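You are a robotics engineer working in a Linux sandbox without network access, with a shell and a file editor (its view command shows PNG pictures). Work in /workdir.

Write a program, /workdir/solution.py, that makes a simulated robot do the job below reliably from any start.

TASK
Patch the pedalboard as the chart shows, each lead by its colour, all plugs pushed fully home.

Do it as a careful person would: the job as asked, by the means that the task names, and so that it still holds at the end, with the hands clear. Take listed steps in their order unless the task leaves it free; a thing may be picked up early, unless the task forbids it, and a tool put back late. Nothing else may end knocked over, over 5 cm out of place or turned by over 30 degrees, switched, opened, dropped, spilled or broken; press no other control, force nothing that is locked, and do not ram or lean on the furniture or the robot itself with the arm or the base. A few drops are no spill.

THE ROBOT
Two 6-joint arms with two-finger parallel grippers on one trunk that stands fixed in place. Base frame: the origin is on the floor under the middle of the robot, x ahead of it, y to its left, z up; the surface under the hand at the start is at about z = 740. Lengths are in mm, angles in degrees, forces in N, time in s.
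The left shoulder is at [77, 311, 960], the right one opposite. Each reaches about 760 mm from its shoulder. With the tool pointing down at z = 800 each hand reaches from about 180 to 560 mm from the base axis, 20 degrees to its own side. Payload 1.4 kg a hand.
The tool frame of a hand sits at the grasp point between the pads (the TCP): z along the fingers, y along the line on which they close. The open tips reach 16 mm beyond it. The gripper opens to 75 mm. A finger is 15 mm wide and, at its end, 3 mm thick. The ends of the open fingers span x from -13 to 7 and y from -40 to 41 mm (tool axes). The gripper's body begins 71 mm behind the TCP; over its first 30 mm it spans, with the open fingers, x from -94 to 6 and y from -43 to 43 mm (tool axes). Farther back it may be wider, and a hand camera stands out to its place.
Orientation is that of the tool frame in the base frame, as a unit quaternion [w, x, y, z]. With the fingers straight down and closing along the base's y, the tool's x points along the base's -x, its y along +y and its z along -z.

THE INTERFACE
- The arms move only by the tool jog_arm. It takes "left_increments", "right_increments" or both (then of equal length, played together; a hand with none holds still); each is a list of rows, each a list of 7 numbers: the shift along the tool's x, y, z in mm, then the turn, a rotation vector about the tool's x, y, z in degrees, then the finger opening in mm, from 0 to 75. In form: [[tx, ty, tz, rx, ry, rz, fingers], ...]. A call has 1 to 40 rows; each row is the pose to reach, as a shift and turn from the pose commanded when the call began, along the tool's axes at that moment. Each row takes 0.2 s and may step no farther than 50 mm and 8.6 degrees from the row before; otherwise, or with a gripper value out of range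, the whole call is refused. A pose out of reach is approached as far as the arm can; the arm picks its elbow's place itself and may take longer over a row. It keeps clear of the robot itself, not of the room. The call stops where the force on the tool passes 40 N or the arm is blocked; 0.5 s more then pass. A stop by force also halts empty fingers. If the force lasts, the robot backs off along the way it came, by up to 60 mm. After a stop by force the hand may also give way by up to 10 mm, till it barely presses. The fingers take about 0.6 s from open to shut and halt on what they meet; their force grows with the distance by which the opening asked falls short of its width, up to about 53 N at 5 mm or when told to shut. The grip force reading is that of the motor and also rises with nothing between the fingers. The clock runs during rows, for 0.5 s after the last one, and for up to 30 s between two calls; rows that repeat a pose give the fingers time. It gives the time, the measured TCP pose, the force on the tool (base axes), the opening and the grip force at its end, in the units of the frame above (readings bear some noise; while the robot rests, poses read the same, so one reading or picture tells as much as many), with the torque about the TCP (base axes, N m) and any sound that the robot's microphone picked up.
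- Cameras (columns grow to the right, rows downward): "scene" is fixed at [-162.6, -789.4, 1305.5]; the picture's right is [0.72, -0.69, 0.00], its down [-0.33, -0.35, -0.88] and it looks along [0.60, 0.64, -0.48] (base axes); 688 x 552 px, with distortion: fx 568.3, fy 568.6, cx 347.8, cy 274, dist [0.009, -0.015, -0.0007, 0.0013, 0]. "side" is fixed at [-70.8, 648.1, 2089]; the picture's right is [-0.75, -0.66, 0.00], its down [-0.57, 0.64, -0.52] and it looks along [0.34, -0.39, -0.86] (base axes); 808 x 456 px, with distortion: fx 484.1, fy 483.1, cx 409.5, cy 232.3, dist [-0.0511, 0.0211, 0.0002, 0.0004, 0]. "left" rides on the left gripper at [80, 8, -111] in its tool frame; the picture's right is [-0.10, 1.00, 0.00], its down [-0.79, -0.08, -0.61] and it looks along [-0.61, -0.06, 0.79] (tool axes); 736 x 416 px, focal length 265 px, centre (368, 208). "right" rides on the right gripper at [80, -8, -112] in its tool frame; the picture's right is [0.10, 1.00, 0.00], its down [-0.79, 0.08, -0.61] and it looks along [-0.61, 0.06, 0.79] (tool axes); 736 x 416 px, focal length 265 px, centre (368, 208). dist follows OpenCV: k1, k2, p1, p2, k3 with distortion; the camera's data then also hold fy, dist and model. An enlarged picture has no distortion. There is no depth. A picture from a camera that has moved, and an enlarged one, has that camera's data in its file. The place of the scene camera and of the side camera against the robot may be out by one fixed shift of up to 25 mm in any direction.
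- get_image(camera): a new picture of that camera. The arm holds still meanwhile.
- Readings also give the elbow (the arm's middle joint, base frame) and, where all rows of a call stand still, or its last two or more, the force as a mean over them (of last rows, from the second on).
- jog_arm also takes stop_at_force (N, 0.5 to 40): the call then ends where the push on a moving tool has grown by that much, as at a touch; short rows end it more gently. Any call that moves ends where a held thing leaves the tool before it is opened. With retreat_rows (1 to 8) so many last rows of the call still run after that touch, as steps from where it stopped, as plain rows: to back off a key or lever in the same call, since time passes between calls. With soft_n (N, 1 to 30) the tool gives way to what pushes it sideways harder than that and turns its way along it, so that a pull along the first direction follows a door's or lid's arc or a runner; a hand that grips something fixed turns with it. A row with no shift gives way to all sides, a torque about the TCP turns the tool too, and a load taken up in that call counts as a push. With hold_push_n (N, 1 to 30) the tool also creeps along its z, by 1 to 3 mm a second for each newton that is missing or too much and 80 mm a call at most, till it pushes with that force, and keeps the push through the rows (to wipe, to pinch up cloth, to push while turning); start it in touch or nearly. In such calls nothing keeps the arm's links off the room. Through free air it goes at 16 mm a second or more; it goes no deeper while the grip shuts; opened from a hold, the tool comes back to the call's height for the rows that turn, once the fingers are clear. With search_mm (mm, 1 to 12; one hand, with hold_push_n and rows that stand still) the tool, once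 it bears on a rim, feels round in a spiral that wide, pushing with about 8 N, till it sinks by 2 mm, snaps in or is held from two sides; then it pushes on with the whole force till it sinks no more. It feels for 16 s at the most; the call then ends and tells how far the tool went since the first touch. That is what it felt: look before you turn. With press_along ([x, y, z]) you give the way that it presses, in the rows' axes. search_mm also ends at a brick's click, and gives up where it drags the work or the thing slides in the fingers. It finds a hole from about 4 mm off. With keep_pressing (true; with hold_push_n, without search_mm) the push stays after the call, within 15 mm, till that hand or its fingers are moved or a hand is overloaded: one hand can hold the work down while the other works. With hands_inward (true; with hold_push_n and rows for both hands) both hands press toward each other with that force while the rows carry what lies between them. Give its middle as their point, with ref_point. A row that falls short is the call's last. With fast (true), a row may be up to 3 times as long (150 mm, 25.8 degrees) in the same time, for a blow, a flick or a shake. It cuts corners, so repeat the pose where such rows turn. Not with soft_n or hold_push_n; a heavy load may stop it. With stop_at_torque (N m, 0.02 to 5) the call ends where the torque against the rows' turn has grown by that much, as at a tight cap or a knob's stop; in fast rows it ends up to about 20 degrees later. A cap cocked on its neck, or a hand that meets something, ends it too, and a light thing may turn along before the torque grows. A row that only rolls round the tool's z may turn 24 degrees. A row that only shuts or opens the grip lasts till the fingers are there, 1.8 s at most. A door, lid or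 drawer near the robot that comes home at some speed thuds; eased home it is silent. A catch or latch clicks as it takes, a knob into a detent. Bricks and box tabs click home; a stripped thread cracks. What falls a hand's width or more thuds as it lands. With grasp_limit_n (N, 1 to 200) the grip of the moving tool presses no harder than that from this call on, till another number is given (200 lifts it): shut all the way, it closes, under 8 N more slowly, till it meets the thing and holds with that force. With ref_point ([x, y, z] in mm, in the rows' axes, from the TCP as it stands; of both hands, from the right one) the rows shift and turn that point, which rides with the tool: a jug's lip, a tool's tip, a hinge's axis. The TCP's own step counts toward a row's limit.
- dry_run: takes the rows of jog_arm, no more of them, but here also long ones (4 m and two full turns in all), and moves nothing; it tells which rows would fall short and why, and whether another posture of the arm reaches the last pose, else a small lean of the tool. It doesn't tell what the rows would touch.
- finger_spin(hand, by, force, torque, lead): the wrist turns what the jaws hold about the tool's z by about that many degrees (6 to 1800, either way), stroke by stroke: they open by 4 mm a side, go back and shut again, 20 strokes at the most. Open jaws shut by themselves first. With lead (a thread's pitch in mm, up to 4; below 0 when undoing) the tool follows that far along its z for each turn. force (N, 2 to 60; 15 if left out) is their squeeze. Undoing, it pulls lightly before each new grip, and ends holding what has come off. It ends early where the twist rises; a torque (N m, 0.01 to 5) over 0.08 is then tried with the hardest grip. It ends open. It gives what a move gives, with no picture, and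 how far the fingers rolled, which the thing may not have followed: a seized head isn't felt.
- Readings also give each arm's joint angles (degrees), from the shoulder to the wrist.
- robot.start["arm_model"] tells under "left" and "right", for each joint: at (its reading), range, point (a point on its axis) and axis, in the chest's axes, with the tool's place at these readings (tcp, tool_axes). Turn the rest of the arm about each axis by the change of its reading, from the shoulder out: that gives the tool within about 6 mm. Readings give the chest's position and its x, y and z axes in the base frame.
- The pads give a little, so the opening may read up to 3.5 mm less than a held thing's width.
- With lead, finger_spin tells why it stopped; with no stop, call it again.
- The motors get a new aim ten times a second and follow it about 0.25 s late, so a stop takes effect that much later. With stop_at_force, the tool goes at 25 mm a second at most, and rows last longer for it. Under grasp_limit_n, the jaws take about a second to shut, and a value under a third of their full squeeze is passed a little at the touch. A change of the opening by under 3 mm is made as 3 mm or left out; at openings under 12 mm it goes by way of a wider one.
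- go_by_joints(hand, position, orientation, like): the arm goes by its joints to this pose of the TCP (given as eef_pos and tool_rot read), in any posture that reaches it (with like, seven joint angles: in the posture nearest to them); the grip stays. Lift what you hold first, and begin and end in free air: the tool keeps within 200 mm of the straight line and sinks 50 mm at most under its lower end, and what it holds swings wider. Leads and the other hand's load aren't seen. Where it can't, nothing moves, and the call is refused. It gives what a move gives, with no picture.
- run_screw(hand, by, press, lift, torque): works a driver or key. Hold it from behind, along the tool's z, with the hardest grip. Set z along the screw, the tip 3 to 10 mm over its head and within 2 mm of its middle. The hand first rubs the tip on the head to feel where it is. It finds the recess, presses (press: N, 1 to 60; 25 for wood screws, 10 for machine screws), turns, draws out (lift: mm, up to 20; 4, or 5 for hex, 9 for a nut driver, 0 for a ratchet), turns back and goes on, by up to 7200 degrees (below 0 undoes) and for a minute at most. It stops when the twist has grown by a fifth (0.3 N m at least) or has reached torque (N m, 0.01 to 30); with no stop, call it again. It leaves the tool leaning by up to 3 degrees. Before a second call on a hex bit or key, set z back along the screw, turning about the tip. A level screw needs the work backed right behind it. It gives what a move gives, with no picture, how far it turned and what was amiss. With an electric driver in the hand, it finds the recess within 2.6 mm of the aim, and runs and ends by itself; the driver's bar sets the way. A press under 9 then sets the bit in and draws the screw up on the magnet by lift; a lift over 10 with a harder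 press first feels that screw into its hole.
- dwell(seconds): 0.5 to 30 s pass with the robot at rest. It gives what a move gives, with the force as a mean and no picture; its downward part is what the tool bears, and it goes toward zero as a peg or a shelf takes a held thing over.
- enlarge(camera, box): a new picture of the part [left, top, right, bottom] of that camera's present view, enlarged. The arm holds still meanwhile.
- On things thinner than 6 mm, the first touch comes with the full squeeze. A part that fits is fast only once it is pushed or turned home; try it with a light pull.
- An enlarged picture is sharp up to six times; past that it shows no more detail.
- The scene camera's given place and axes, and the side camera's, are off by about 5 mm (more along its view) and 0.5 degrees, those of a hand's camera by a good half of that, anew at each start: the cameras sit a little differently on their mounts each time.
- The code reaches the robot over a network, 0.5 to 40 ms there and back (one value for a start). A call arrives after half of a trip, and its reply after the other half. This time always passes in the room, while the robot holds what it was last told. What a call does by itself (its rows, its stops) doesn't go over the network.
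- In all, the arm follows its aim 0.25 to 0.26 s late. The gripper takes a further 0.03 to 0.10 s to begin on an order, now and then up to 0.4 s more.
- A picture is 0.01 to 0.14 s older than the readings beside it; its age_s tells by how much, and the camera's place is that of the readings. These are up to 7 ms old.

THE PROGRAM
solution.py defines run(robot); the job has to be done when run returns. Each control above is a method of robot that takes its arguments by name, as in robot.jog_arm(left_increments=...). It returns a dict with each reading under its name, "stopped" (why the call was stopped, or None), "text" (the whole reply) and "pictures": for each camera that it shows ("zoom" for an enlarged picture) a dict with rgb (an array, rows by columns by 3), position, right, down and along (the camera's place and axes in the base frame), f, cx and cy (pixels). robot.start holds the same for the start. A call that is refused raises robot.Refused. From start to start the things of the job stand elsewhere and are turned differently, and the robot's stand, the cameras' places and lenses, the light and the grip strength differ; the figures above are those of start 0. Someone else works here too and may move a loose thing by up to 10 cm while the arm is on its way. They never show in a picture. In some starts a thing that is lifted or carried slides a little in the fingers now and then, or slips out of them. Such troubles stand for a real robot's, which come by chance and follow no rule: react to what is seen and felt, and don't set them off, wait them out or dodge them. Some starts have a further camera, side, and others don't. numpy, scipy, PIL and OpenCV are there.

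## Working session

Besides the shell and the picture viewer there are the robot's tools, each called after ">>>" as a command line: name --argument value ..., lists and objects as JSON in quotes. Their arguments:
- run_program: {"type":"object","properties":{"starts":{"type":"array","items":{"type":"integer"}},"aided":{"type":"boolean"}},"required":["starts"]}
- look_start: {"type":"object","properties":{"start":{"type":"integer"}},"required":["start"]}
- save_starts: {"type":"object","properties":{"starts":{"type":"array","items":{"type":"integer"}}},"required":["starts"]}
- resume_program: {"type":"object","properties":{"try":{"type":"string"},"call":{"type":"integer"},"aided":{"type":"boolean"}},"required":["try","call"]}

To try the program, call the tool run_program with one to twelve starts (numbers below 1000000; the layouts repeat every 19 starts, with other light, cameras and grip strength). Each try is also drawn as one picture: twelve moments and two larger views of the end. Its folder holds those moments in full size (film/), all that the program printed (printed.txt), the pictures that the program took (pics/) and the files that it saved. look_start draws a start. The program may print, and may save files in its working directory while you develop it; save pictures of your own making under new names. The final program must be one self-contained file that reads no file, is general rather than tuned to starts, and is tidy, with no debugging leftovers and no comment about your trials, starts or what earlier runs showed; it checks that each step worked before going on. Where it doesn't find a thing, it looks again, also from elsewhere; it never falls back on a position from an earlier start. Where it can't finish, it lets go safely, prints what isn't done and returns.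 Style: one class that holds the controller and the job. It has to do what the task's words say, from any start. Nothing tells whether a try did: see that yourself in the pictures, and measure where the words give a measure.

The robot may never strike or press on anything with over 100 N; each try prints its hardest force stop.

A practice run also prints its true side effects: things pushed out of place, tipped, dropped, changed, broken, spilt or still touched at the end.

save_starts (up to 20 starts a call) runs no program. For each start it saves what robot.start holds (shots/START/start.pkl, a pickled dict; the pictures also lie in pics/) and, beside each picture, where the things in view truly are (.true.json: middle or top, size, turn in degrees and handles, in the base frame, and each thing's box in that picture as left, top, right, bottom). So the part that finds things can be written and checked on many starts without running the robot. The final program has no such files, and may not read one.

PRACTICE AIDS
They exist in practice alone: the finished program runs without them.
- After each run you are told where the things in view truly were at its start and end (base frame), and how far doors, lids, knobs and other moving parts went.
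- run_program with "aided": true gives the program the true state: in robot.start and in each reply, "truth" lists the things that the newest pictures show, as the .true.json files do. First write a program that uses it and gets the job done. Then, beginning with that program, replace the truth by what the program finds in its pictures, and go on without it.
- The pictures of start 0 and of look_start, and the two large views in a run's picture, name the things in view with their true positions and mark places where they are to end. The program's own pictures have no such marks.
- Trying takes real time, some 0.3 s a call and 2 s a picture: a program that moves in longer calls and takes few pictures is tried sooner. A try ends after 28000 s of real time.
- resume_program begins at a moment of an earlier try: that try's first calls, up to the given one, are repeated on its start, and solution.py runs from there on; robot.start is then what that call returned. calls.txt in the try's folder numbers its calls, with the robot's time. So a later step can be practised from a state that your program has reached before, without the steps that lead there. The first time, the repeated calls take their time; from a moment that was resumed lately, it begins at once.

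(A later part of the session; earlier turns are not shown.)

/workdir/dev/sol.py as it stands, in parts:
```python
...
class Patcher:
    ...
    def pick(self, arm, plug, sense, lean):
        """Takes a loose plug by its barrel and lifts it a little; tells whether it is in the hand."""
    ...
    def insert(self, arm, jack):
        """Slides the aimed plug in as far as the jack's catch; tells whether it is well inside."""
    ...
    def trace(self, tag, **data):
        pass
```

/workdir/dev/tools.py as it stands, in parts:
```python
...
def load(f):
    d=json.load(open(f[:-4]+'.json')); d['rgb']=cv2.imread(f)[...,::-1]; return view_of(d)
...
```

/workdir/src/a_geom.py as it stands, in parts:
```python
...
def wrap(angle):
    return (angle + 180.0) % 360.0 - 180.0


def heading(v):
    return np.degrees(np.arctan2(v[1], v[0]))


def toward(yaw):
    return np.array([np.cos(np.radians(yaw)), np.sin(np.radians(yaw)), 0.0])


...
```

View /workdir/tmp/v.jpg

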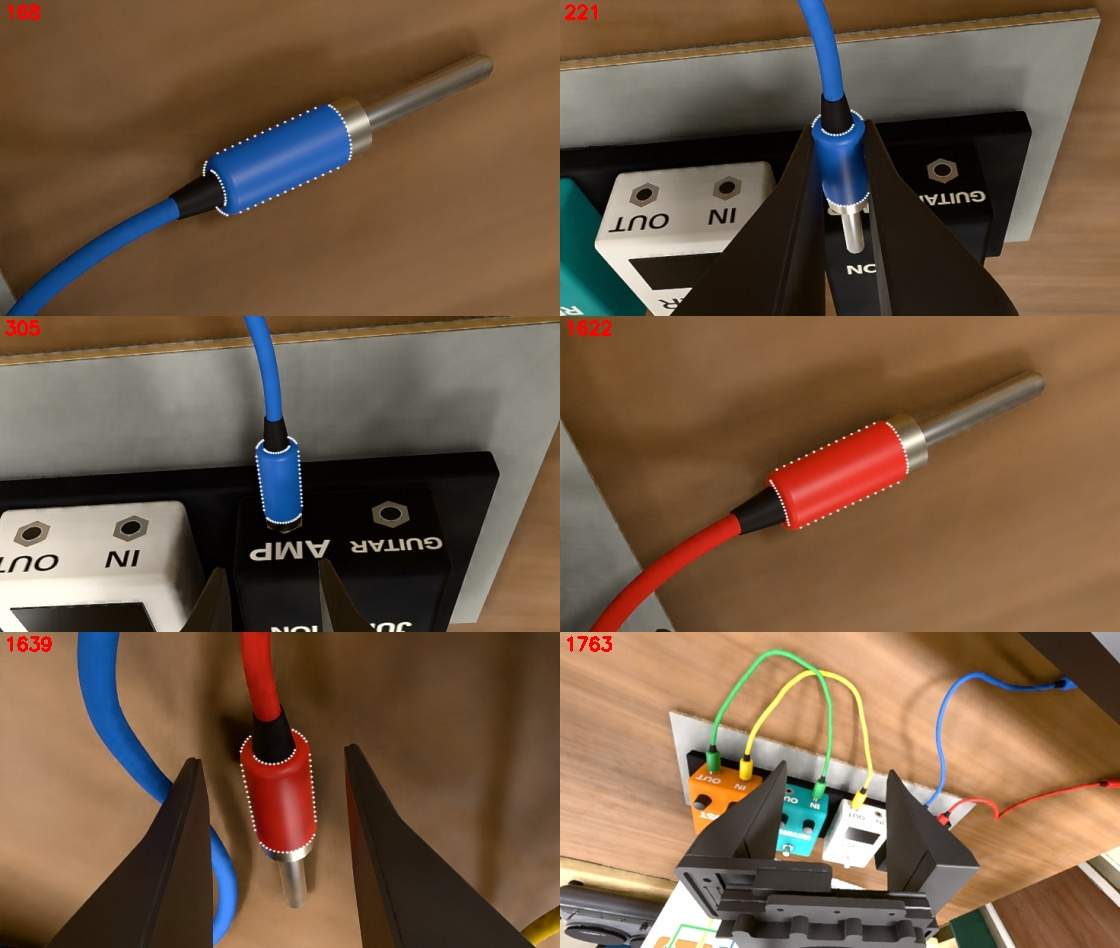

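```bash
cd /workdir && cat > tmp/ly.py <<'E'
import sys; sys.path.insert(0,'dev')
from tools import *
for r in sorted(glob.glob(f'runs/{sys.argv[1]}')):
    if not os.path.exists(r+'/trace.pkl'): continue
    tr=pickle.load(open(r+'/trace.pkl','rb')); loc=pick=lay=ex=None
    for t in tr:
        if t['tag']=='examine' and 'place' in t: ex=t
        if t['tag']=='picked': pick=t; pex=ex
        if t['tag']=='lay': lay=t; before=loc
        if t['tag']=='located':
            if lay is not None and len(t['plugs'])==2 and t['colour']==before['colour'] and len(before['plugs'])==2:
                w=toward(lay['way']); ps=sorted(t['plugs'],key=lambda p:p[0]@w)
                ch=heading(ps[1][0]-ps[0][0]); sgn=-np.sign(w[1])
                a,b=sgn*wrap(ps[1][1]-ch),-sgn*wrap(ps[0][1]-ch-180)
                hand='l' if lay['arms']['left']['w']<20 and abs(lay['arms']['left']['pose'][0][2]-780)<40 else 'r'
                o=max(before['plugs'],key=lambda p:np.linalg.norm(p[0]-pex['place']))
                print(r[5:8],r.split('start')[1].rjust(2),t['colour'][0],hand,'held yaw %4d'%pex['yaw'],'other %4d'%wrap(o[1]-pex['yaw']),'d %3d'%np.linalg.norm(o[0]-pex['place']),'s',pick['sense'],'lean',pick['lean'],'from',pex['place'][:2].round(),'touch',lay['touch'][:2].round(),'way %4d'%lay['way'],'-> chord %3d'%np.linalg.norm(ps[1][0]-ps[0][0]),'held %4d far %4d'%(a,b),'BAD' if a+b<0 else '')
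            lay=None; loc=t
E
python3 tmp/ly.py '03[345]_*' | sort -k4,4 -k20,20 -s | awk '{print}' > tmp/ly.txt; grep -c . tmp/ly.txt; grep BAD tmp/ly.txt; echo; grep -v BAD tmp/ly.txt | awk 'NR%3==0'
```

```text
113
033  7 r l held yaw  171 other    0 d  41 s -1 lean 30 from [554. 614.] touch [265. 217.] way   90 -> chord 109 held  -44 far  -42 BAD
034 16 b l held yaw -155 other    0 d  39 s -1 lean 20 from [409. 480.] touch [265. 430.] way  -90 -> chord 199 held  -37 far  -46 BAD
034 13 r l held yaw -154 other    0 d  42 s -1 lean 10 from [297. 473.] touch [290. 190.] way   90 -> chord 138 held  -33 far  -35 BAD
034 13 b l held yaw  170 other    0 d  40 s -1 lean 30 from [497. 425.] touch [315.  66.] way   90 -> chord 211 held  -48 far  -41 BAD
035 10 b l held yaw  155 other    0 d  46 s -1 lean 20 from [535. 349.] touch [315. 263.] way  -90 -> chord 220 held  -38 far  -42 BAD
033 15 b l held yaw  151 other    0 d  42 s -1 lean 20 from [401. 372.] touch [390. 213.] way -105 -> chord 136 held  -45 far  -35 BAD
034  1 b l held yaw -160 other    1 d  40 s -1 lean 20 from [466. 364.] touch [390. 308.] way -105 -> chord 149 held  -35 far  -29 BAD
034  2 b l held yaw -153 other    0 d  39 s -1 lean 20 from [485. 488.] touch [390. 358.] way -105 -> chord 210 held  -16 far  -28 BAD
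034  4 b l held yaw  171 other    0 d  40 s -1 lean 20 from [558. 454.] touch [390. 368.] way -105 -> chord 163 held  -33 far  -29 BAD
034  4 r l held yaw -178 other    0 d  41 s -1 lean 20 from [434. 544.] touch [390. 392.] way -105 -> chord 172 held  -26 far  -26 BAD
034  5 b l held yaw -152 other    0 d  38 s -1 lean 20 from [539. 488.] touch [390. 394.] way -105 -> chord 227 held   -2 far  -19 BAD
035  2 b l held yaw -153 other    0 d  39 s -1 lean 20 from [485. 489.] touch [390. 358.] way -105 -> chord 186 held  -20 far  -24 BAD
035 28 b l held yaw -166 other    0 d  40 s -1 lean 20 from [504. 398.] touch [390. 340.] way -105 -> chord 255 held  -36 far  -23 BAD
035 28 r l held yaw -161 other    0 d  40 s -1 lean 20 from [311. 400.] touch [390. 341.] way -105 -> chord 245 held  -18 far  -26 BAD
033 12 r l held yaw -164 other    0 d  40 s -1 lean 20 from [540. 511.] touch [415. 337.] way -105 -> chord 207 held  -47 far  -50 BAD
033  3 b l held yaw -152 other    0 d  42 s -1 lean 20 from [300. 484.] touch [415. 346.] way -105 -> chord 260 held  -26 far  -25 BAD
033  7 b l held yaw -170 other    0 d  43 s -1 lean 20 from [466. 590.] touch [415. 515.] way -105 -> chord 180 held   -9 far  -31 BAD
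035 35 b l held yaw -156 other    0 d  41 s -1 lean 20 from [413. 484.] touch [415. 546.] way  -75 -> chord 168 held  -27 far  -25 BAD
034  8 r l held yaw  162 other    0 d  45 s -1 lean 20 from [473. 563.] touch [440. 262.] way  105 -> chord 159 held  -30 far  -32 BAD
033 15 y r held yaw -165 other    0 d  38 s -1 lean 30 from [ 582. -519.] touch [ 390. -266.] way -105 -> chord 155 held  -27 far  -33 BAD
033  7 y r held yaw  171 other -178 d  40 s -1 lean 20 from [ 581. -325.] touch [ 440. -325.] way  105 -> chord 195 held   -5 far  -25 BAD
033  7 g r held yaw -171 other    0 d  45 s -1 lean 20 from [ 461. -414.] touch [ 415. -383.] way  105 -> chord 168 held  -24 far  -25 BAD
035 13 y r held yaw -165 other    0 d  43 s -1 lean 20 from [ 455. -475.] touch [ 440. -440.] way  105 -> chord 183 held  -13 far  -22 BAD
035 13 g r held yaw -174 other    0 d  43 s -1 lean 20 from [ 408. -579.] touch [ 365. -469.] way  105 -> chord 118 held  -39 far  -39 BAD
035 30 g r held yaw  148 other    0 d  42 s -1 lean 20 from [ 266. -549.] touch [ 440. -577.] way   75 -> chord 127 held  -37 far  -37 BAD
035  8 y r held yaw   13 other  157 d  41 s -1 lean 20 from [ 494. -340.] touch [ 290. -487.] way   90 -> chord 176 held  -23 far  -27 BAD

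035 35 r l held yaw -163 other    0 d  40 s -1 lean 20 from [414. 576.] touch [340. 517.] way -105 -> chord 219 held   39 far   44 
034 17 r l held yaw  158 other    0 d  41 s -1 lean 20 from [310. 506.] touch [365. 535.] way -105 -> chord 196 held   16 far   74 
035 18 r l held yaw -162 other    0 d  41 s -1 lean 20 from [320. 584.] touch [365. 480.] way -105 -> chord 232 held   33 far   37 
035  8 r l held yaw  163 other    0 d  40 s -1 lean 20 from [489. 601.] touch [365. 532.] way -105 -> chord 217 held   41 far   40 
033 14 b l held yaw -170 other    0 d  40 s -1 lean 20 from [426. 506.] touch [390. 413.] way -105 -> chord 229 held   36 far   37 
034 11 r l held yaw -149 other    0 d  38 s -1 lean 10 from [277. 534.] touch [390. 564.] way -105 -> chord 232 held   35 far   36 
034  9 r l held yaw -160 other   -1 d  40 s -1 lean 20 from [308. 399.] touch [390. 460.] way -105 -> chord 223 held   37 far   42 
035 22 b l held yaw -151 other   -1 d  41 s -1 lean 20 from [299. 482.] touch [390. 344.] way -105 -> chord 226 held   42 far   40 
033 12 b l held yaw -160 other    0 d  39 s -1 lean 20 from [471. 418.] touch [415. 278.] way -105 -> chord 228 held   12 far   22 
034 13 b l held yaw  148 other   89 d 213 s -1 lean 20 from [299. 415.] touch [415. 456.] way -105 -> chord 207 held   45 far   45 
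033 15 r l held yaw  179 other    0 d  40 s -1 lean 20 from [525. 466.] touch [440. 394.] way -105 -> chord 220 held   38 far   43 
034 16 r l held yaw -163 other    0 d  42 s -1 lean 20 from [411. 575.] touch [440. 522.] way -119 -> chord 237 held   36 far   34 
033  0 y r held yaw  163 other    0 d  40 s -1 lean 20 from [ 310. -495.] touch [ 390. -504.] way  105 -> chord 232 held   36 far   37 
033 12 g r held yaw -177 other    0 d  44 s -1 lean 30 from [ 522. -632.] touch [ 340. -592.] way  105 -> chord 217 held   -5 far   30 
033 16 y r held yaw  150 other    0 d  41 s -1 lean 20 from [ 312. -518.] touch [ 390. -530.] way  105 -> chord 231 held   39 far   35 
033  2 g r held yaw -176 other   -2 d  40 s -1 lean 20 from [ 447. -583.] touch [ 365. -509.] way  105 -> chord 218 held   42 far   41 
034  1 y r held yaw -161 other    0 d  44 s -1 lean 20 from [ 511. -562.] touch [ 365. -440.] way  105 -> chord 229 held   39 far   34 
034 11 g r held yaw  148 other    0 d  42 s -1 lean 20 from [ 266. -548.] touch [ 340. -547.] way  105 -> chord 237 held   37 far   35 
034 16 y r held yaw  150 other    0 d  42 s -1 lean 20 from [ 312. -519.] touch [ 390. -530.] way  105 -> chord 229 held   39 far   37 
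034 17 g r held yaw  178 other   -1 d  46 s -1 lean 20 from [ 408. -577.] touch [ 390. -545.] way  105 -> chord 233 held   37 far   36 
034  4 y r held yaw -159 other    0 d  45 s -1 lean 20 from [ 456. -483.] touch [ 415. -475.] way  105 -> chord 233 held   38 far   37 
034  6 g r held yaw -177 other   -4 d  40 s -1 lean 20 from [ 464. -588.] touch [ 390. -409.] way  105 -> chord 230 held   37 far   37 
034  8 g r held yaw -163 other    0 d  42 s -1 lean 20 from [ 384. -484.] touch [ 390. -548.] way  105 -> chord 237 held   35 far   34 
035 10 g r held yaw -159 other    0 d  42 s -1 lean 20 from [ 390. -645.] touch [ 440. -610.] way  119 -> chord 236 held   38 far   34 
035  2 y r held yaw   -3 other  160 d  45 s -1 lean 20 from [ 381. -474.] touch [ 365. -480.] way  105 -> chord 226 held   40 far   36 
035 22 g r held yaw  -10 other  179 d  41 s -1 lean 20 from [ 295. -509.] touch [ 440. -585.] way  105 -> chord 235 held   38 far   35 
035 30 y r held yaw -170 other    0 d  46 s -1 lean 20 from [ 496. -476.] touch [ 340. -516.] way  105 -> chord 239 held   35 far   36 
035 35 g r held yaw -157 other    0 d  45 s -1 lean 20 from [ 459. -569.] touch [ 390. -593.] way  105 -> chord 223 held   39 far   37 
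035  8 g r held yaw -163 other    0 d  41 s -1 lean 20 from [ 384. -484.] touch [ 390. -548.] way  105 -> chord 237 held   37 far   35 
```

```bash
cd /workdir && wc -l src/* && cat dev/build.sh && cat tmp/full.py && cat dev/dbg.py && cat src/d_const.py
```

```text
   133 src/a_geom.py
   213 src/b_board.py
   157 src/c_plug.py
    37 src/c_read.py
    65 src/d_const.py
   381 src/e_class.py
   862 src/f_job.py
  1848 total
#!/bin/bash
# build.sh [experiment file]
cd /workdir
cat src/*.py > dev/sol.py
if [ -n "$1" ]; then cat dev/sol.py dev/dbg.py "$1" > solution.py; else cp dev/sol.py solution.py; fi
python3 -m py_compile solution.py
def run(robot):
    d=Debug(robot); d.cap=2300
    try: d.run()
    finally: d.save()
import pickle, time, glob, os
class Debug(Patcher):
    def __init__(s,robot):
        s.tr=[]; s.moves=[]; s.out=open('log.txt','w'); s.truth=robot.start.get('truth'); s.calls=0
        super().__init__(s.proxy(robot))
    def say(s,*a):
        with np.printoptions(precision=2,suppress=True,linewidth=220): print(f'[{s.calls}]',*a,file=s.out,flush=True)
    def trace(s,tag,**d):
        d2={k:(Record(**{a:b for a,b in vars(v).items() if a!='rgb'}) if isinstance(v,Record) else v) for k,v in d.items()}
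        s.tr.append(dict(tag=tag,call=s.calls,t=s.reading['t'],truth=s.truth,state=s.state.copy(),arms={h:dict(q=a.q.copy(),order=a.order.copy(),play=a.play.copy(),friction=a.friction.copy(),eye=a.eye.copy(),gaze=a.gaze.copy(),w=s.width(a),pose=s.pose(a)) for h,a in s.arms.items()},**d2))
        with np.printoptions(precision=2,suppress=True,linewidth=220):
            s.say(tag,' '.join(f'{k}={round(float(v),2) if isinstance(v,(float,np.floating)) else v}' for k,v in d.items() if not isinstance(v,Record) and not k.startswith('_')))
        if tag in ('inspect','aim'): s.say('   TRUE',s.true_gap(d.get('jack',getattr(s,'jack',0))))
    def plug_in(s,arm,jack): s.jack=jack; s.snap('plug_in',hand=arm.hand,jack=jack); return super().plug_in(arm,jack)
    def true_gap(s,jack):
        T=s.truth or []
        b=[t for t in T if t['name']=='pedalboard']
        if not b: return None
        b=b[0]; R=turn([0,0,b['yaw']+90]); out=[]
        for t in T:
            if 'patch plug' in t['name']:
                l=(np.array(t['centre'])-[b['centre'][0],b['centre'][1],740])@R-JACKS[jack]
                if np.linalg.norm(l)<70 and abs(l[1])<15: out.append((l.round(1),t.get('tilt'),t.get('yaw')))
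        return b['centre'],b['yaw'],out
    def look(s,arm,*a,**k):
        v=super().look(arm,*a,**k); s.trace('look',hand=arm.hand,view=v); return v
    def send(s,*tracks):
        ok=super().send(*tracks)
        for arm,orders in tracks:
            s.moves.append(dict(hand=arm.hand,call=s.calls,order=np.array(orders[-1]),q=arm.q.copy(),F=s.force(arm),M=np.array(s.reading[arm.hand+'_torque']),ok=ok,t=s.reading['t'],pose=s.pose(arm),w=s.width(arm),text=s.reading['text']))
        odd=[l for l in s.reading['text'].split('\n') if not l.startswith(('left_','right_','chest','t:','left joints','right joints','stops so','stopped in'))]
        if odd: s.say('NOTE',odd)
        return ok
    def push_home(s,jack): s.jack=jack; s.snap('push_home',jack=jack); return super().push_home(jack)
    def locate(s,colour,count): s.snap('locate',colour=colour); return super().locate(colour,count)
    def snap(s,tag='',**extra):
        d={k:v for k,v in vars(s).items() if k not in ('robot','out','tr','moves')}
        def strip(o):
            if isinstance(o,Record):
                if hasattr(o,'view'): o.view=None
                for v in vars(o).values(): strip(v)
        for a in s.arms.values(): strip(a)
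        d['reading']={k:v for k,v in d['reading'].items() if k!='pictures'}
        d['extra']=extra
        pickle.dump(d,open(f'snap_{s.calls}.pkl','wb')); s.say('SNAP',tag,{k:v for k,v in extra.items() if not isinstance(v,Record)})
    @classmethod
    def resume(cls,robot,run,call):
        s=cls.__new__(cls); vars(s).update(pickle.load(open(f'/workdir/runs/{run}/snap_{call}.pkl','rb')))
        s.tr=[]; s.moves=[]; s.out=open('log.txt','w'); s.robot=s.proxy(robot); return s
    def proxy(s,robot):
        class Proxy:
            start=robot.start; Refused=robot.Refused
            def __getattr__(p,name):
                def f(**k):
                    s.calls+=1
                    if s.calls>getattr(s,'cap',1e9): raise RuntimeError('call cap')
                    r=getattr(robot,name)(**k)
                    if r.get('truth') is not None: s.truth=r['truth']
                    return r
                return f
        return Proxy()
    def save(s): pickle.dump(s.moves,open('moves.pkl','wb')); s.save2()
    def save2(s): pickle.dump(s.tr,open('trace.pkl','wb'))
    def drive_home(s,arm,jack): s.jack=jack; s.snap('drive_home',hand=arm.hand,jack=jack); return super().drive_home(arm,jack)


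# ---------------------------------------------------------------- the robot and the room

DRIFT = 0.35  # degrees by which a joint's offset wanders with the posture
STIFFNESS = np.radians([80, 80, 80, 11, 10, 10])  # N m per degree
FLEX = 0.4  # mm per N by which the tool bends back unseen by the readings
MOST_LEAD = 205  # mm by which an order may lead the tool before the robot takes the arm as blocked
# Ever firmer pushes: N, and the degrees by which the wrist's softest joint leads on top of that.
SHOVES = [(18, 3), (19, 4), (20, 5), (21, 6), (22, 7), (23, 8), (23, 9), (23, 10), (24, 10)]
SHAKE = np.array([[1, 1, -1, 1, 1, 1], [-1, 1, 1, -1, 1, -1], [-1, -1, 1, -1, -1, -1], [1, -1, -1, 1, -1, 1]])
FINGERTIPS = np.array([3.0, 0, 16])
FINGER = np.array([[7, 0, 16], [7, 3, 16], [-2, 0, 16], [-2, 3, 16], [7, 0, -60], [7, 22, -60], [7, 8, -12],
                   [-74, 0, -60], [-74, 36, -60], [7, 25, -45.0]])
FINGER_EDGES = [((6.5, 14.06, -28), (6.5, 7.3, -12), 1, 6), ((6.5, 7.3, -12), (6.5, 2.5, 15), 1, 12),
                ((-28.36, 0, -14), (-5.8, 0, 16), -1, 12)]
PALM = np.array([[x, y, z] for x in (8, -94) for y in (-66, 66) for z in (-61, -110.0)])
# Points on one finger's surface, from the pad's plane outward.
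FINGER_SKIN = np.array([(x, side * thick, z) for z, thick in ((16, 3), (10, 4), (2, 6), (-12, 8), (-28, 16), (-45, 25), (-60, 36))
                        for x in np.linspace(7, -2 - 0.95 * (16 - z), 7) for side in (0, 1)])
# What stands on the board, in its frame: least x and y, greatest x and y, top.
BLOCKS = [(-54, -189, 54, 189, 75), (-44, -185, 45, 185, 92), (-56, -215, 56, 215, 29), (-100, -240, 70, 240, 9)]
FAR = 630  # the chart leans back from somewhere behind this x
# The part of the table on which leads are mapped.
CELL, CORNER = 2.5, np.array([160.0, -760.0])
GROUND = np.stack(np.broadcast_arrays(*np.ix_(np.arange(160, 780, CELL), np.arange(-760, 760, CELL)), TABLE + 4), -1)


def rows_for(arm, orders):
    """The rows of one call that take the tool from the arm's present order through these."""
    place, axes = forward(arm, arm.order)
    poses = (forward(arm, order) for order in orders)
    return [[float(v) for v in np.r_[(there - place) @ axes, turn_of(axes.T @ there_axes), arm.opening]] for there, there_axes in poses]


def row_count(arm, start, stop, pace):
    (a, a_axes), (b, b_axes) = forward(arm, start), forward(arm, stop)
    return int(max(np.linalg.norm(b - a) / pace, np.linalg.norm(turn_of(a_axes.T @ b_axes)) / min(7.5, pace / 2))) + 1


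def yield_of(arm, q, point, force):
    """The angles by which the joints give way when a point of the tool presses with a force."""
    _, axes, jac = forward(arm, q, True)
    return (np.degrees(jac[:3]).T @ force + jac[3:].T @ np.cross(axes @ point, force)) / 1000 / STIFFNESS


def off_stand(eye):
    """How far a hand's camera is outside the space that it must leave round the robot's stand."""
    return max(eye[0] - 191, eye[2] - 866, abs(eye[1]) - 478)


def finger_outline(opening):
    """Points on the fingers' edges as the hand's camera sees them: place, tangent and outward direction."""
    rows = []
    for side, (start, stop, outward, count) in product((-1, 1), FINGER_EDGES):
        start, stop = (np.array([start, stop]) + [0, opening / 2, 0]) * [1, side, 1]
        rows += [np.r_[start + s * (stop - start), unit(stop - start), 0, side * outward, 0] for s in np.linspace(0.12, 0.88, count)]
    return np.hsplit(np.array(rows), 3)


def view_of(picture):
    axes = Rotation.from_matrix(np.array([picture[name] for name in ("right", "down", "along")]).T).as_matrix()
    return Record(rgb=picture["rgb"].astype(np.float32), place=np.array(picture["position"], float), axes=axes,
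                  f=picture["f"], centre=np.array([picture["cx"], picture["cy"]]) - 0.5)
```

```bash
cd /workdir && sed -n 1,420p src/f_job.py
```

```text
    def route(self, arm, place, axes):
        """Joint readings that go up, over and down to a pose, or None; the way bends toward easy reach where it has to."""
        here, here_axes = self.pose(arm)
        place = np.asarray(place, float)
        if self.joints_for(arm, place, axes, -1.0) is None:
            return None
        height = TABLE + 135 if np.linalg.norm(place[:2] - here[:2]) > 25 else 0
        for bend in (0, 15, 40, 80):
            over = [self.within_reach(arm, np.r_[spot[:2], max(spot[2], height)], bend) for spot in (here, place)]
            poses = [(over[0], here_axes), (over[1], axes), (place, axes)]
            if bend:
                middle = self.within_reach(arm, (over[0] + over[1]) / 2, 2 * bend)
                poses.insert(1, (middle, tool_axes(self.bearing(arm, middle), 20)))
            path = self.through(arm, poses)
            if path is not None:
                return path
        return self.arc(arm, place, axes)

    def arc(self, arm, place, axes):
        """Joint readings that raise the arm at its shoulder, swing it over a pose and lower it; or None."""
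        ends = [arm.q, self.joints_for(arm, place, axes, -1.0)]
        raised = [next((q - [0, lift, 0, 0, 0, 0] for lift in range(0, 40, 2)
                        if forward(arm, q - [0, lift, 0, 0, 0, 0])[0][2] > TABLE + 190), q) for q in ends]
        path = list(np.linspace(*raised, 12)) + [ends[1]]
        return path if self.rehearse((arm, self.orders_for(arm, path))) else None

    def travel(self, arm, place, axes):
        path = self.route(arm, place, axes)
        if path is None:
            self.trace("no way", start=self.pose(arm)[0], stop=place)
        return path is not None and self.follow(arm, path, 35)

    def can_get_to(self, arm, place, axes):
        """Lets an arm take its turn, and tells whether it has a way to a pose."""
        return self.route(self.take_turn(arm.hand), place, axes) is not None

    @staticmethod
    def within_reach(arm, place, step):
        """A place moved by up to step toward the distance from the shoulder at which the arm is freest."""
        out = (place - arm.points[0]) * [1, 1, 0]
        return place + unit(out) * np.clip(330 - np.linalg.norm(out), -step, step)

    def take_turn(self, hand):
        """Parks the other arm at its side, and returns this one."""
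        for other in self.arms.values():
            if other.hand != hand and not other.parked:
                self.park(other)
        return self.arms[hand]

    def park(self, arm):
        pose = np.array([290, SIDE[arm.hand] * 490, 970]), tool_axes(SIDE[arm.hand] * 20, 12)
        arm.parked = any(self.travel(arm, *pose) for _ in range(2)) or self.go_by_joints(arm, inverse(arm, *pose))

    # ------------------------------------------------------------ room to work

    def on_board(self, points):
        origin, axes = self.board_frame()
        return (points - origin) @ axes

    def from_board(self, points):
        origin, axes = self.board_frame()
        return origin + np.asarray(points, float) @ axes.T

    def inward(self):
        """The way into the jacks."""
        return toward(self.state[-1])

    def headroom(self, points, margin):
        """How far the lowest of these points is above the board, the plugs in it and the chart."""
        local = self.on_board(points)[:, None]
        blocks = np.array(BLOCKS + [(-100, JACKS[jack, 1] - 7, -54, JACKS[jack, 1] + 7, 55) for jack in self.plugged])
        over = ((local[..., :2] > blocks[:, :2] - margin) & (local[..., :2] < blocks[:, 2:4] + margin)).all(2)
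        return min(np.where(over, local[..., 2] - blocks[:, 4], 99).min(), (2 * (FAR - points[:, 0]) + local[:, 0, 2]).min())

    def hand_fits(self, arm, place, axes, opening):
        """Whether the hand can come down to a pose without meeting the board or the table."""
        fingers = np.vstack([(FINGER_SKIN + [0, opening / 2, 0]) * [1, side, 1] for side in (-1, 1)])
        camera = place + axes @ arm.eye - 22 * UP
        return (self.headroom(place + fingers @ axes.T, 1) > -5 and self.headroom(place + PALM @ axes.T, 10) > 10
                and self.headroom(camera[None], 28) > 6 and camera[2] > TABLE + 12)

    def clutter(self, points, colours):
        """The share of these points on the table that have one of these leads lying there."""
        cells = np.clip((points[..., :2] - CORNER) / CELL + 0.5, 0, np.array(GROUND.shape[:2]) - 1).astype(int)
        return sum(self.lying[colour][cells[..., 0], cells[..., 1]].mean() for colour in colours)

    def crowding(self, points, colour):
        """How much these points on the table are in the way of the other leads, lying loose or looped between their jacks."""
        x, y, _ = self.on_board(points).T
        loops = [JACKS[list(jacks), 1] for jacks in self.chart.values() if all(jack in self.plugged for jack in jacks)]
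        return (self.clutter(points, set(TINTS) - {colour})
                + 0.1 * sum(((x > -245) & (y > ends.min() - 25) & (y < ends.max() + 25)).mean() for ends in loops))

    def in_the_open(self, place, way):
        """Whether a plug lying there is clear of the board and of the robot's stand."""
        ground = self.footprint(place - RADIUS * UP, way, range(-30, 51, 8), (0, 8, 16))
        return place[0] > 240 and self.headroom(ground, 2) >= 0

    @staticmethod
    def footprint(place, way, along, aside):
        """A grid of points beside and along a lying plug."""
        side = np.cross(UP, way)
        return np.array([place + s * way + sign * t * side for s in along for t in aside for sign in (-1, 1)])

    # ------------------------------------------------------------ finding things

    def find_board(self, arm):
        """Looks for the board from above, as if it had never been seen."""
        self.grip(arm, 75)
        return any(self.travel(arm, [x, SIDE[arm.hand] * y, 950], tool_axes(0, 15)) and self.spot_board(arm, self.look(arm))
                   for x, y in ((420, 100), (390, -20), (420, 230), (330, 100)))

    def calibrate(self, arm):
        """Learns the camera's place on its mount, and the arm's offsets from views of the board."""
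        side, centred, sighted = SIDE[arm.hand], False, 0
        self.grip(arm, 75)
        for x, y, z, yaw, lean in ((-100, 60, 210, 0, 15), (-170, 210, 140, -5, 5), (-140, 210, 135, -40, 25),
                                   (-140, 60, 135, 20, 28), (-190, 280, 150, 40, 5), (-150, 120, 170, -20, 20)):
            if centred and sighted >= 4:
                break
            place = self.from_board([x, side * y, z])
            axes = tool_axes(side * yaw, lean)
            place = next((spot for spot in (self.within_reach(arm, place, step) for step in (0, 30, 60, 100, 140))
                          if self.joints_for(arm, spot, axes, 3) is not None), None)
            if place is not None and self.travel(arm, place, axes):
                centred = centred or self.centre_camera(arm)
                sighted += self.sight_board(arm, self.look(arm)) is not None
        return sighted >= 2

    def read_chart(self, arm):
        """Looks over the board at the chart, from up to three places; tells whether it was read."""
        self.grip(arm, 75)
        chart = self.from_board([310, 0, 160])
        for aside, z, lean in ((0, 1000, 60), (90, 1040, 55), (-60, 1060, 50)):
            place = np.array([430, SIDE[arm.hand] * np.clip(SIDE[arm.hand] * chart[1] + aside, 0, 300), z])
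            if self.travel(arm, place, tool_axes(heading(chart - place), lean)):
                view = self.look_at(arm, chart, 380)
                for row in pedal_rows(view)[:3]:
                    size = np.linalg.norm(row.span) * 400 / view.f
                    self.chart = wiring(self.look_at(arm, view.place + 400 * rays(view, row.middle), size)) or {}
                    if self.chart:
                        self.trace("chart", chart=self.chart)
                        return True
        return False

    def survey(self, spot):
        """Looks down on a spot of the table with the nearer hand, and maps the leads there."""
        arm = self.nearer_arm(spot)
        self.take_turn(arm.hand)
        self.grip(arm, 75)
        for step, lean in product((0, 25, 50, 90, 130, 180, 240), (0, 10)):
            place = self.within_reach(arm, np.r_[spot[:2], TABLE + 160], step)
            axes = tool_axes(0.6 * self.bearing(arm, place), lean)
            if self.joints_for(arm, place, axes, 3) is not None and self.travel(arm, place, axes):
                break
        view = self.look(arm)
        maps, at = colour_maps(view), project(view, GROUND)
        local = self.on_board(GROUND)
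        seen = (inside(view, at) & (sample(self.own_fingers(arm, view), at) == 0)
                & (np.linalg.norm(GROUND - view.place, axis=-1) < 480) & ((local[..., 0] < -56) | (np.abs(local[..., 1]) > 230)))
        for colour, lying in self.lying.items():
            lying[seen] = sample(maps[colour], at)[seen]
        return arm, view, maps

    def nearer_arm(self, spot):
        """The arm at work if it reaches a spot with ease, else the nearer one."""
        return min(self.arms.values(), key=lambda arm: max(np.linalg.norm((spot - arm.points[0])[:2]), 430) + 20 * arm.parked)

    def loose_plugs(self, arm, view, maps, colour):
        """The plugs of a colour that a survey shows lying about."""
        seated = [project(view, self.from_board(plug_in_jack(jack, colour, self.plugged[jack]).place))
                  for jack in self.chart[colour] if jack in self.plugged]
        return [plug for plug in find_plugs(view, maps, colour) if plug.place[0] > 150
                and all(np.linalg.norm(project(view, plug.place) - pixel) > 14 for pixel in seated)]

    def seems_seated(self, plug):
        """Whether a plug stands like its lead's other one, which is in a jack."""
        return len(self.open_jacks(plug.colour)) < 2 and plug.place[2] > TABLE + 32 and plug.way @ self.inward() > 0.9

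    def locate(self, colour, count):
        """Searches the table for the loose plugs of a colour, beginning where that lead was last seen."""
        side = np.sign(JACKS[list(self.chart[colour]), 1].sum())
        stations = [self.from_board([x, y * side, 0]) for x, y in
                    ((-90, 450), (-190, 450), (30, 450), (-170, 230), (-170, 0), (-170, -230), (-130, -450), (30, -450))]
        spots = list(self.last_seen.get(colour, []))
        spots += sorted(stations, key=lambda spot: np.linalg.norm(spot - spots[0])) if spots else stations
        found, over, visited, spare = [], set(), [], 3
        while spots and len(found) < count and spare and len(visited) < 16:
            visited.append(spots.pop(0))
            arm, view, maps = self.survey(visited[-1])
            spare -= bool(found)
            cable = GROUND[cv2.erode(self.lying[colour], np.ones((2, 2), np.uint8)) > 0.6]
            unseen = np.linalg.norm(cable[:, None] - np.array(visited), axis=-1).min(1)
            if len(cable) > 8 and unseen.max() > 70 and len(visited) % 4:
                spots.insert(0, cable[unseen.argmax()])
            for plug in self.loose_plugs(arm, view, maps, colour):
                if len(found) < count and all(np.linalg.norm(plug.place - other.place) > 22 or other.view is view for other in found):
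                    seen = self.examine(arm, plug, 6)
                    if seen is None:
                        if np.linalg.norm(plug.place - np.array(visited), axis=1).min() > 40:
                            spots.insert(0, plug.place)
                    elif all(np.linalg.norm(seen.place - other.place) > 12 for other in found) and not self.seems_seated(seen):
                        seen.view = view
                        found.append(seen)
            if found:
                ground = on_level(view, np.moveaxis(np.indices(view.rgb.shape[:2])[::-1], 0, -1), TABLE)
                near = np.linalg.norm(ground - found[0].place, axis=-1) < 200
                over |= {other for other in TINTS if other != colour and lies_under(maps[colour] * near, maps[other] * near)}
        if found:
            self.last_seen[colour] = [np.mean([plug.place for plug in found], 0)]
        self.trace("located", colour=colour, plugs=[(plug.place.round(), round(heading(plug.way))) for plug in found], over=over)
        return found, over

    def examine(self, arm, plug, doubt):
        """Looks closely at a loose plug that lies within doubt mm of where it was thought to be; or None.

        The result also tells whether another lead lies across its barrel (covered) or its pin (pinned).
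        """
        view = self.look_at(arm, plug.place, 60 + 2 * doubt)
        maps = colour_maps(view)
        slopes = np.clip(slope_of(plug.way) + np.array([-12, 0, 12]), -80, 80)
        found = [other for other in find_plugs(view, maps, plug.colour, plug.place[2], slopes)
                 if np.linalg.norm(other.place - plug.place) < doubt + 10]
        if not found:
            self.trace("examine", found=None)
            return None
        found = min(found, key=lambda other: np.linalg.norm(other.place - plug.place))
        others, sight = (other_leads(maps, plug.colour) > 0.6).astype(np.uint8), found.place - view.place
        hidden = self.own_fingers(arm, view, 0.5) | cv2.dilate(others, np.ones((5, 5), np.uint8))
        spread = [8, 8, 1.5 + 6e4 / (sight @ sight), 10, 10]
        best = best_fit((fit_plug(view, moved(found, np.r_[sight * rise / sight[2], 0, 0]), spread, hidden=hidden)
                         for rise in (0, 6, -6, 12, 19, 27, 36)), 0.75)
        axis = project(view, best.place + np.arange(REAR, TIP)[:, None] * best.way)
        crossed = sample(others, axis[None])[0] > 0
        best.covered, best.pinned = crossed[:24].sum() > 2, crossed.sum() > 2
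        self.trace("examine", place=best.place, yaw=heading(best.way), slope=slope_of(best.way), score=best.score,
                   share=best.share, view=view, plug=best, crossed=crossed.sum())
        return best if best.share > 0.4 else None

    # ------------------------------------------------------------ plugs in the hand

    @staticmethod
    def grasp_pose(plug, sense, lean):
        """The tool's pose that holds a barrel with the pin away from the camera (sense 1) or toward it (-1)."""
        axes = tool_axes(heading(sense * plug.way), lean + slope_of(sense * plug.way))
        hold = np.array([0.08 * lean - 0.5, 0, 9.4 + 0.07 * lean])
        return plug.place - (4.5 if sense > 0 else 0.0) * plug.way - axes @ hold, axes

    def can_grasp(self, arm, plug, sense, lean, margin=3.0):
        place, axes = self.grasp_pose(plug, sense, lean)
        return (all(self.joints_for(arm, place + rise * UP, axes, margin) is not None for rise in (0, 55))
                and self.hand_fits(arm, place, axes, 30))

    def grasp_cost(self, arm, plug, sense, lean):
        """Grows with the cables where the fingers will close, and with what went wrong with this grasp before."""
        lanes = self.footprint(plug.place, plug.way, range(-14, 9, 2), range(9, 22, 2))
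        return (60 * self.clutter(lanes, set(TINTS) - {plug.colour}) + 10 * plug.covered + 2 * self.tried_near(plug.colour, plug.place)
                + 4 * self.setbacks[plug.colour, arm.hand, sense, lean, round(heading(plug.way) / 30)])

    def tried_near(self, colour, place):
        """How often that lead has been reached for at this place."""
        return sum(np.linalg.norm(place - other) < 22 for other in self.reached_for[colour])

    def pick(self, arm, plug, sense, lean):
        """Takes a loose plug by its barrel and lifts it a little; tells whether it is in the hand."""
        self.setbacks[plug.colour, arm.hand, sense, lean, round(heading(plug.way) / 30)] += 1
        self.reached_for[plug.colour].append(plug.place)
        place, axes = self.grasp_pose(plug, sense, lean)
        self.grip(arm, 50)
        if not self.travel(arm, place + 55 * UP, axes):
            return False
        pinned = plug.pinned
        for height, doubt in ((24, 26), (3, 8)):
            plug = self.examine(arm, plug, doubt)
            if plug is None or not self.can_grasp(arm, plug, sense, lean, -1.0):
                return False
            place, axes = self.grasp_pose(plug, sense, lean)
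            arm.opening, pinned = 30.0, pinned or plug.pinned
            if not self.move(arm, place + (height + 1) * UP, axes, pace=10):
                return False
            self.settle(arm, place + height * UP, axes, 1.2, plug.way, tries=3)
        again = self.examine(arm, plug, 4)
        plug = again if again and again.share > 0.6 else plug
        self.settle(arm, *self.grasp_pose(plug, sense, lean), 0.9, plug.way, tries=2, learn=False)
        place, axes = self.pose(arm)
        self.grip(arm, 0)
        arm.held = Record(colour=plug.colour, place=(plug.place - place) @ axes * [1, 0, 1],
                          way=unit(plug.way @ axes * [1, 0, 1]), up=UP @ axes, sense=sense, origin=plug)
        self.trace("picked", w=self.width(arm), F=self.force(arm), place=arm.held.place, way=arm.held.way, sense=sense, lean=lean, pinned=pinned)
        if pinned and self.holds(arm) and self.hand_fits(arm, place + 8 * UP - 50 * plug.way, axes, 14):
            self.carry(arm, [(place + 8 * UP - 50 * plug.way, axes)], 8)
        if self.holds(arm) and self.carry(arm, [(self.pose(arm)[0] + 30 * UP, axes)], 8):
            return True
        self.release(arm, 34)
        return False

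    def holds(self, arm):
        return arm.held is not None and 11 < self.width(arm) < 15.5

    def check_hold(self, arm, view):
        """Measures in a view how a plug held by its rear sits in the fingers; tells whether it was made out."""
        view = self.in_tool(arm, view)
        starts = sorted(product((0, 5, -5, 10, -10, 15), (0, 9, -9, 18, -18)), key=lambda start: abs(start[0]) + 0.7 * abs(start[1]))
        best = best_fit((fit_plug(view, moved(arm.held, np.r_[slide * arm.held.way, 0, tilt]), [2, 0.7, 2, 1, 8], sides=False)
                         for slide, tilt in starts), 0.72)
        self.trace("hold", place=best.place, pitch=slope_of(best.way), share=best.share, view=view, plug=best)
        if best.share > 0.5:
            arm.held = best
        return best.share > 0.5

    @staticmethod
    def pose_holding(held, place, way):
        """The tool's pose that gives a held plug this place and way."""
        ahead, mine = held.sense * way, held.sense * held.way
        aside, across = unit(np.cross(UP, ahead)), unit(np.array([0, 1, 0]) - mine * mine[1])
        axes = np.array([ahead, aside, np.cross(ahead, aside)]).T @ np.array([mine, across, np.cross(mine, across)])
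        return place - axes @ held.place, axes

    def nearest_holding(self, arm, place, way):
        """Like pose_holding, but the plug turns less and tilts where the wrist cannot do it; or None."""
        axes = self.pose_holding(arm.held, place, way)[1]
        twist = wrap(yaw_of(axes) - self.bearing(arm, place))
        for less, tilt in sorted(product(np.arange(0, 1, 0.12), (0, 10, 20, 30)), key=lambda pair: 100 * pair[0] + pair[1]):
            eased = turn(-less * twist * UP) @ axes @ turn([0, -tilt, 0])
            if self.joints_for(arm, place - eased @ arm.held.place, eased, 3) is not None:
                return place - eased @ arm.held.place, eased
        return None

    def held_plug(self, arm):
        place, axes = self.pose(arm)
        return Record(colour=arm.held.colour, place=place + axes @ arm.held.place, way=axes @ arm.held.way, up=UP)

    def carry(self, arm, poses, pace=15):
        """Moves the held plug through these poses of the tool; tells whether it got there."""
        return self.tow(arm, poses, pace) and self.holds(arm)

    def release(self, arm, opening):
        """Opens the fingers and lifts them off the plug."""
        self.grip(arm, opening)
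        arm.held = None
        any(self.move(arm, self.within_reach(arm, self.pose(arm)[0] + 50 * UP, step), pace=10) for step in (0, 10, 25))

    def raise_plug(self, arm):
        """Lifts the held plug to a height at which it clears the board."""
        here = self.held_plug(arm)
        pose = self.nearest_holding(arm, np.r_[here.place[:2], TABLE + 100], here.way)
        return pose is not None and self.carry(arm, [pose])

    def set_down(self, arm):
        """Puts the held plug where a hand can take it to its jack, or else wherever it can."""
        colour, origin = arm.held.colour, arm.held.origin
        self.last_seen[colour] = [self.held_plug(arm).place, origin.place]
        if self.holds(arm):
            self.raise_plug(arm)
            for place, way in islice(chain(self.staging_spots(arm), [(origin.place, origin.way)]), 6):
                poses = [self.pose_holding(arm.held, place + rise * UP, way) for rise in (70, 5)]
                if not self.holds(arm) or self.carry(arm, poses):
                    break
            self.last_seen[colour].insert(0, self.held_plug(arm).place)
        self.release(arm, 40)

    # ------------------------------------------------------------ laying leads ready

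    def restage(self, plugs, jacks):
        """Moves a lead so that its plugs can be taken from behind; tells whether there was a way to try."""
        options = []
        for plug, arm, sense, lean in product(plugs, self.arms.values(), (-1, 1), (20, 30, 10, 40, 0, -12)):
            if plug.free and self.can_grasp(arm, plug, sense, lean):
                others = [other.place for other in plugs if other is not plug]
                curl = np.sign(np.cross(plug.way, others[0] - plug.place)[2]) if others else SIDE[arm.hand]
                cost = (self.grasp_cost(arm, plug, sense, lean) + abs(lean - 22) / 15 + 1.5 * (curl != SIDE[arm.hand])
                        + np.linalg.norm((plug.place - arm.points[0])[:2]) / 150)
                options.append((cost, arm, plug, sense, lean, curl))
        for arm, plug, sense, lean, curl in cheapest(options):
            if self.can_get_to(arm, *self.grasp_pose(plug, sense, lean)):
                if self.pick(arm, plug, sense, lean) and not (len(jacks) == 2 and self.lay_lead(arm, curl)):
                    self.set_down(arm)
                return True
        return False

    def lay_lead(self, arm, curl):
        """Lifts the whole lead and lays it across in front of the board, where its own bend turns both pins to the board.

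        Curl is 1 if the cable bends round to the left of the held plug, and -1 if to the right. Tells whether it was laid.
        """
        colour, side, start = arm.held.colour, SIDE[arm.hand], self.held_plug(arm)
        options = []
        for x, y, slant in product(range(240, 441, 25), range(0, 571, 30), (-30, -15, 0, 15)):
            touch = np.array([x, self.state[-3] + side * y, TABLE + RADIUS])
            way = toward(curl * (slant - 90))
            end = touch + 340 * way
            ends = np.vstack([self.footprint(end, way, range(-20, 51, 10), (0, 12, 24)),
                              self.footprint(touch, way, range(0, 131, 10), (0, 15, 30))])
            if min(end[0], x) < 235 or max(abs(touch[1]), abs(end[1])) > 620 or self.headroom(ends - RADIUS * UP, 8) < 0:
                continue
            outer = max(side * self.on_board(np.array([touch, end]))[:, 1])
            cost = (100 * self.crowding(ends, colour) + abs(outer - 360) / 60 + abs(slant + 10) / 20
                    + 40 * self.crowding(self.footprint(touch, way, range(130, 320, 10), (0, 20, 40)), colour)
                    + max(0, 340 - x) / 40 + max(0, 280 - end[0]) / 25)
            options.append((cost, touch, way))
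        for touch, way in cheapest(options)[:60]:
            poses = self.laying_path(arm, start, touch, way)
            if poses:
                self.trace("lay", touch=touch, way=heading(way))
                if not self.carry(arm, poses, 18):
                    break
                self.lying[colour][:] = 0
                self.last_seen[colour] = [touch + 210 * way, touch + 60 * way, touch + 340 * way]
                self.release(arm, 40)
                return True
        return False

    def laying_path(self, arm, start, touch, way):
        """Poses that raise the lead till it hangs free, touch its other plug down, and lay the cable along a way."""
        top = self.nearest_holding(arm, touch + 95 * way + 348 * UP, way)
        if top is None:
            return None
        boot = -unit((top[1] @ arm.held.way) * [1, 1, 0])
        poses = []
```

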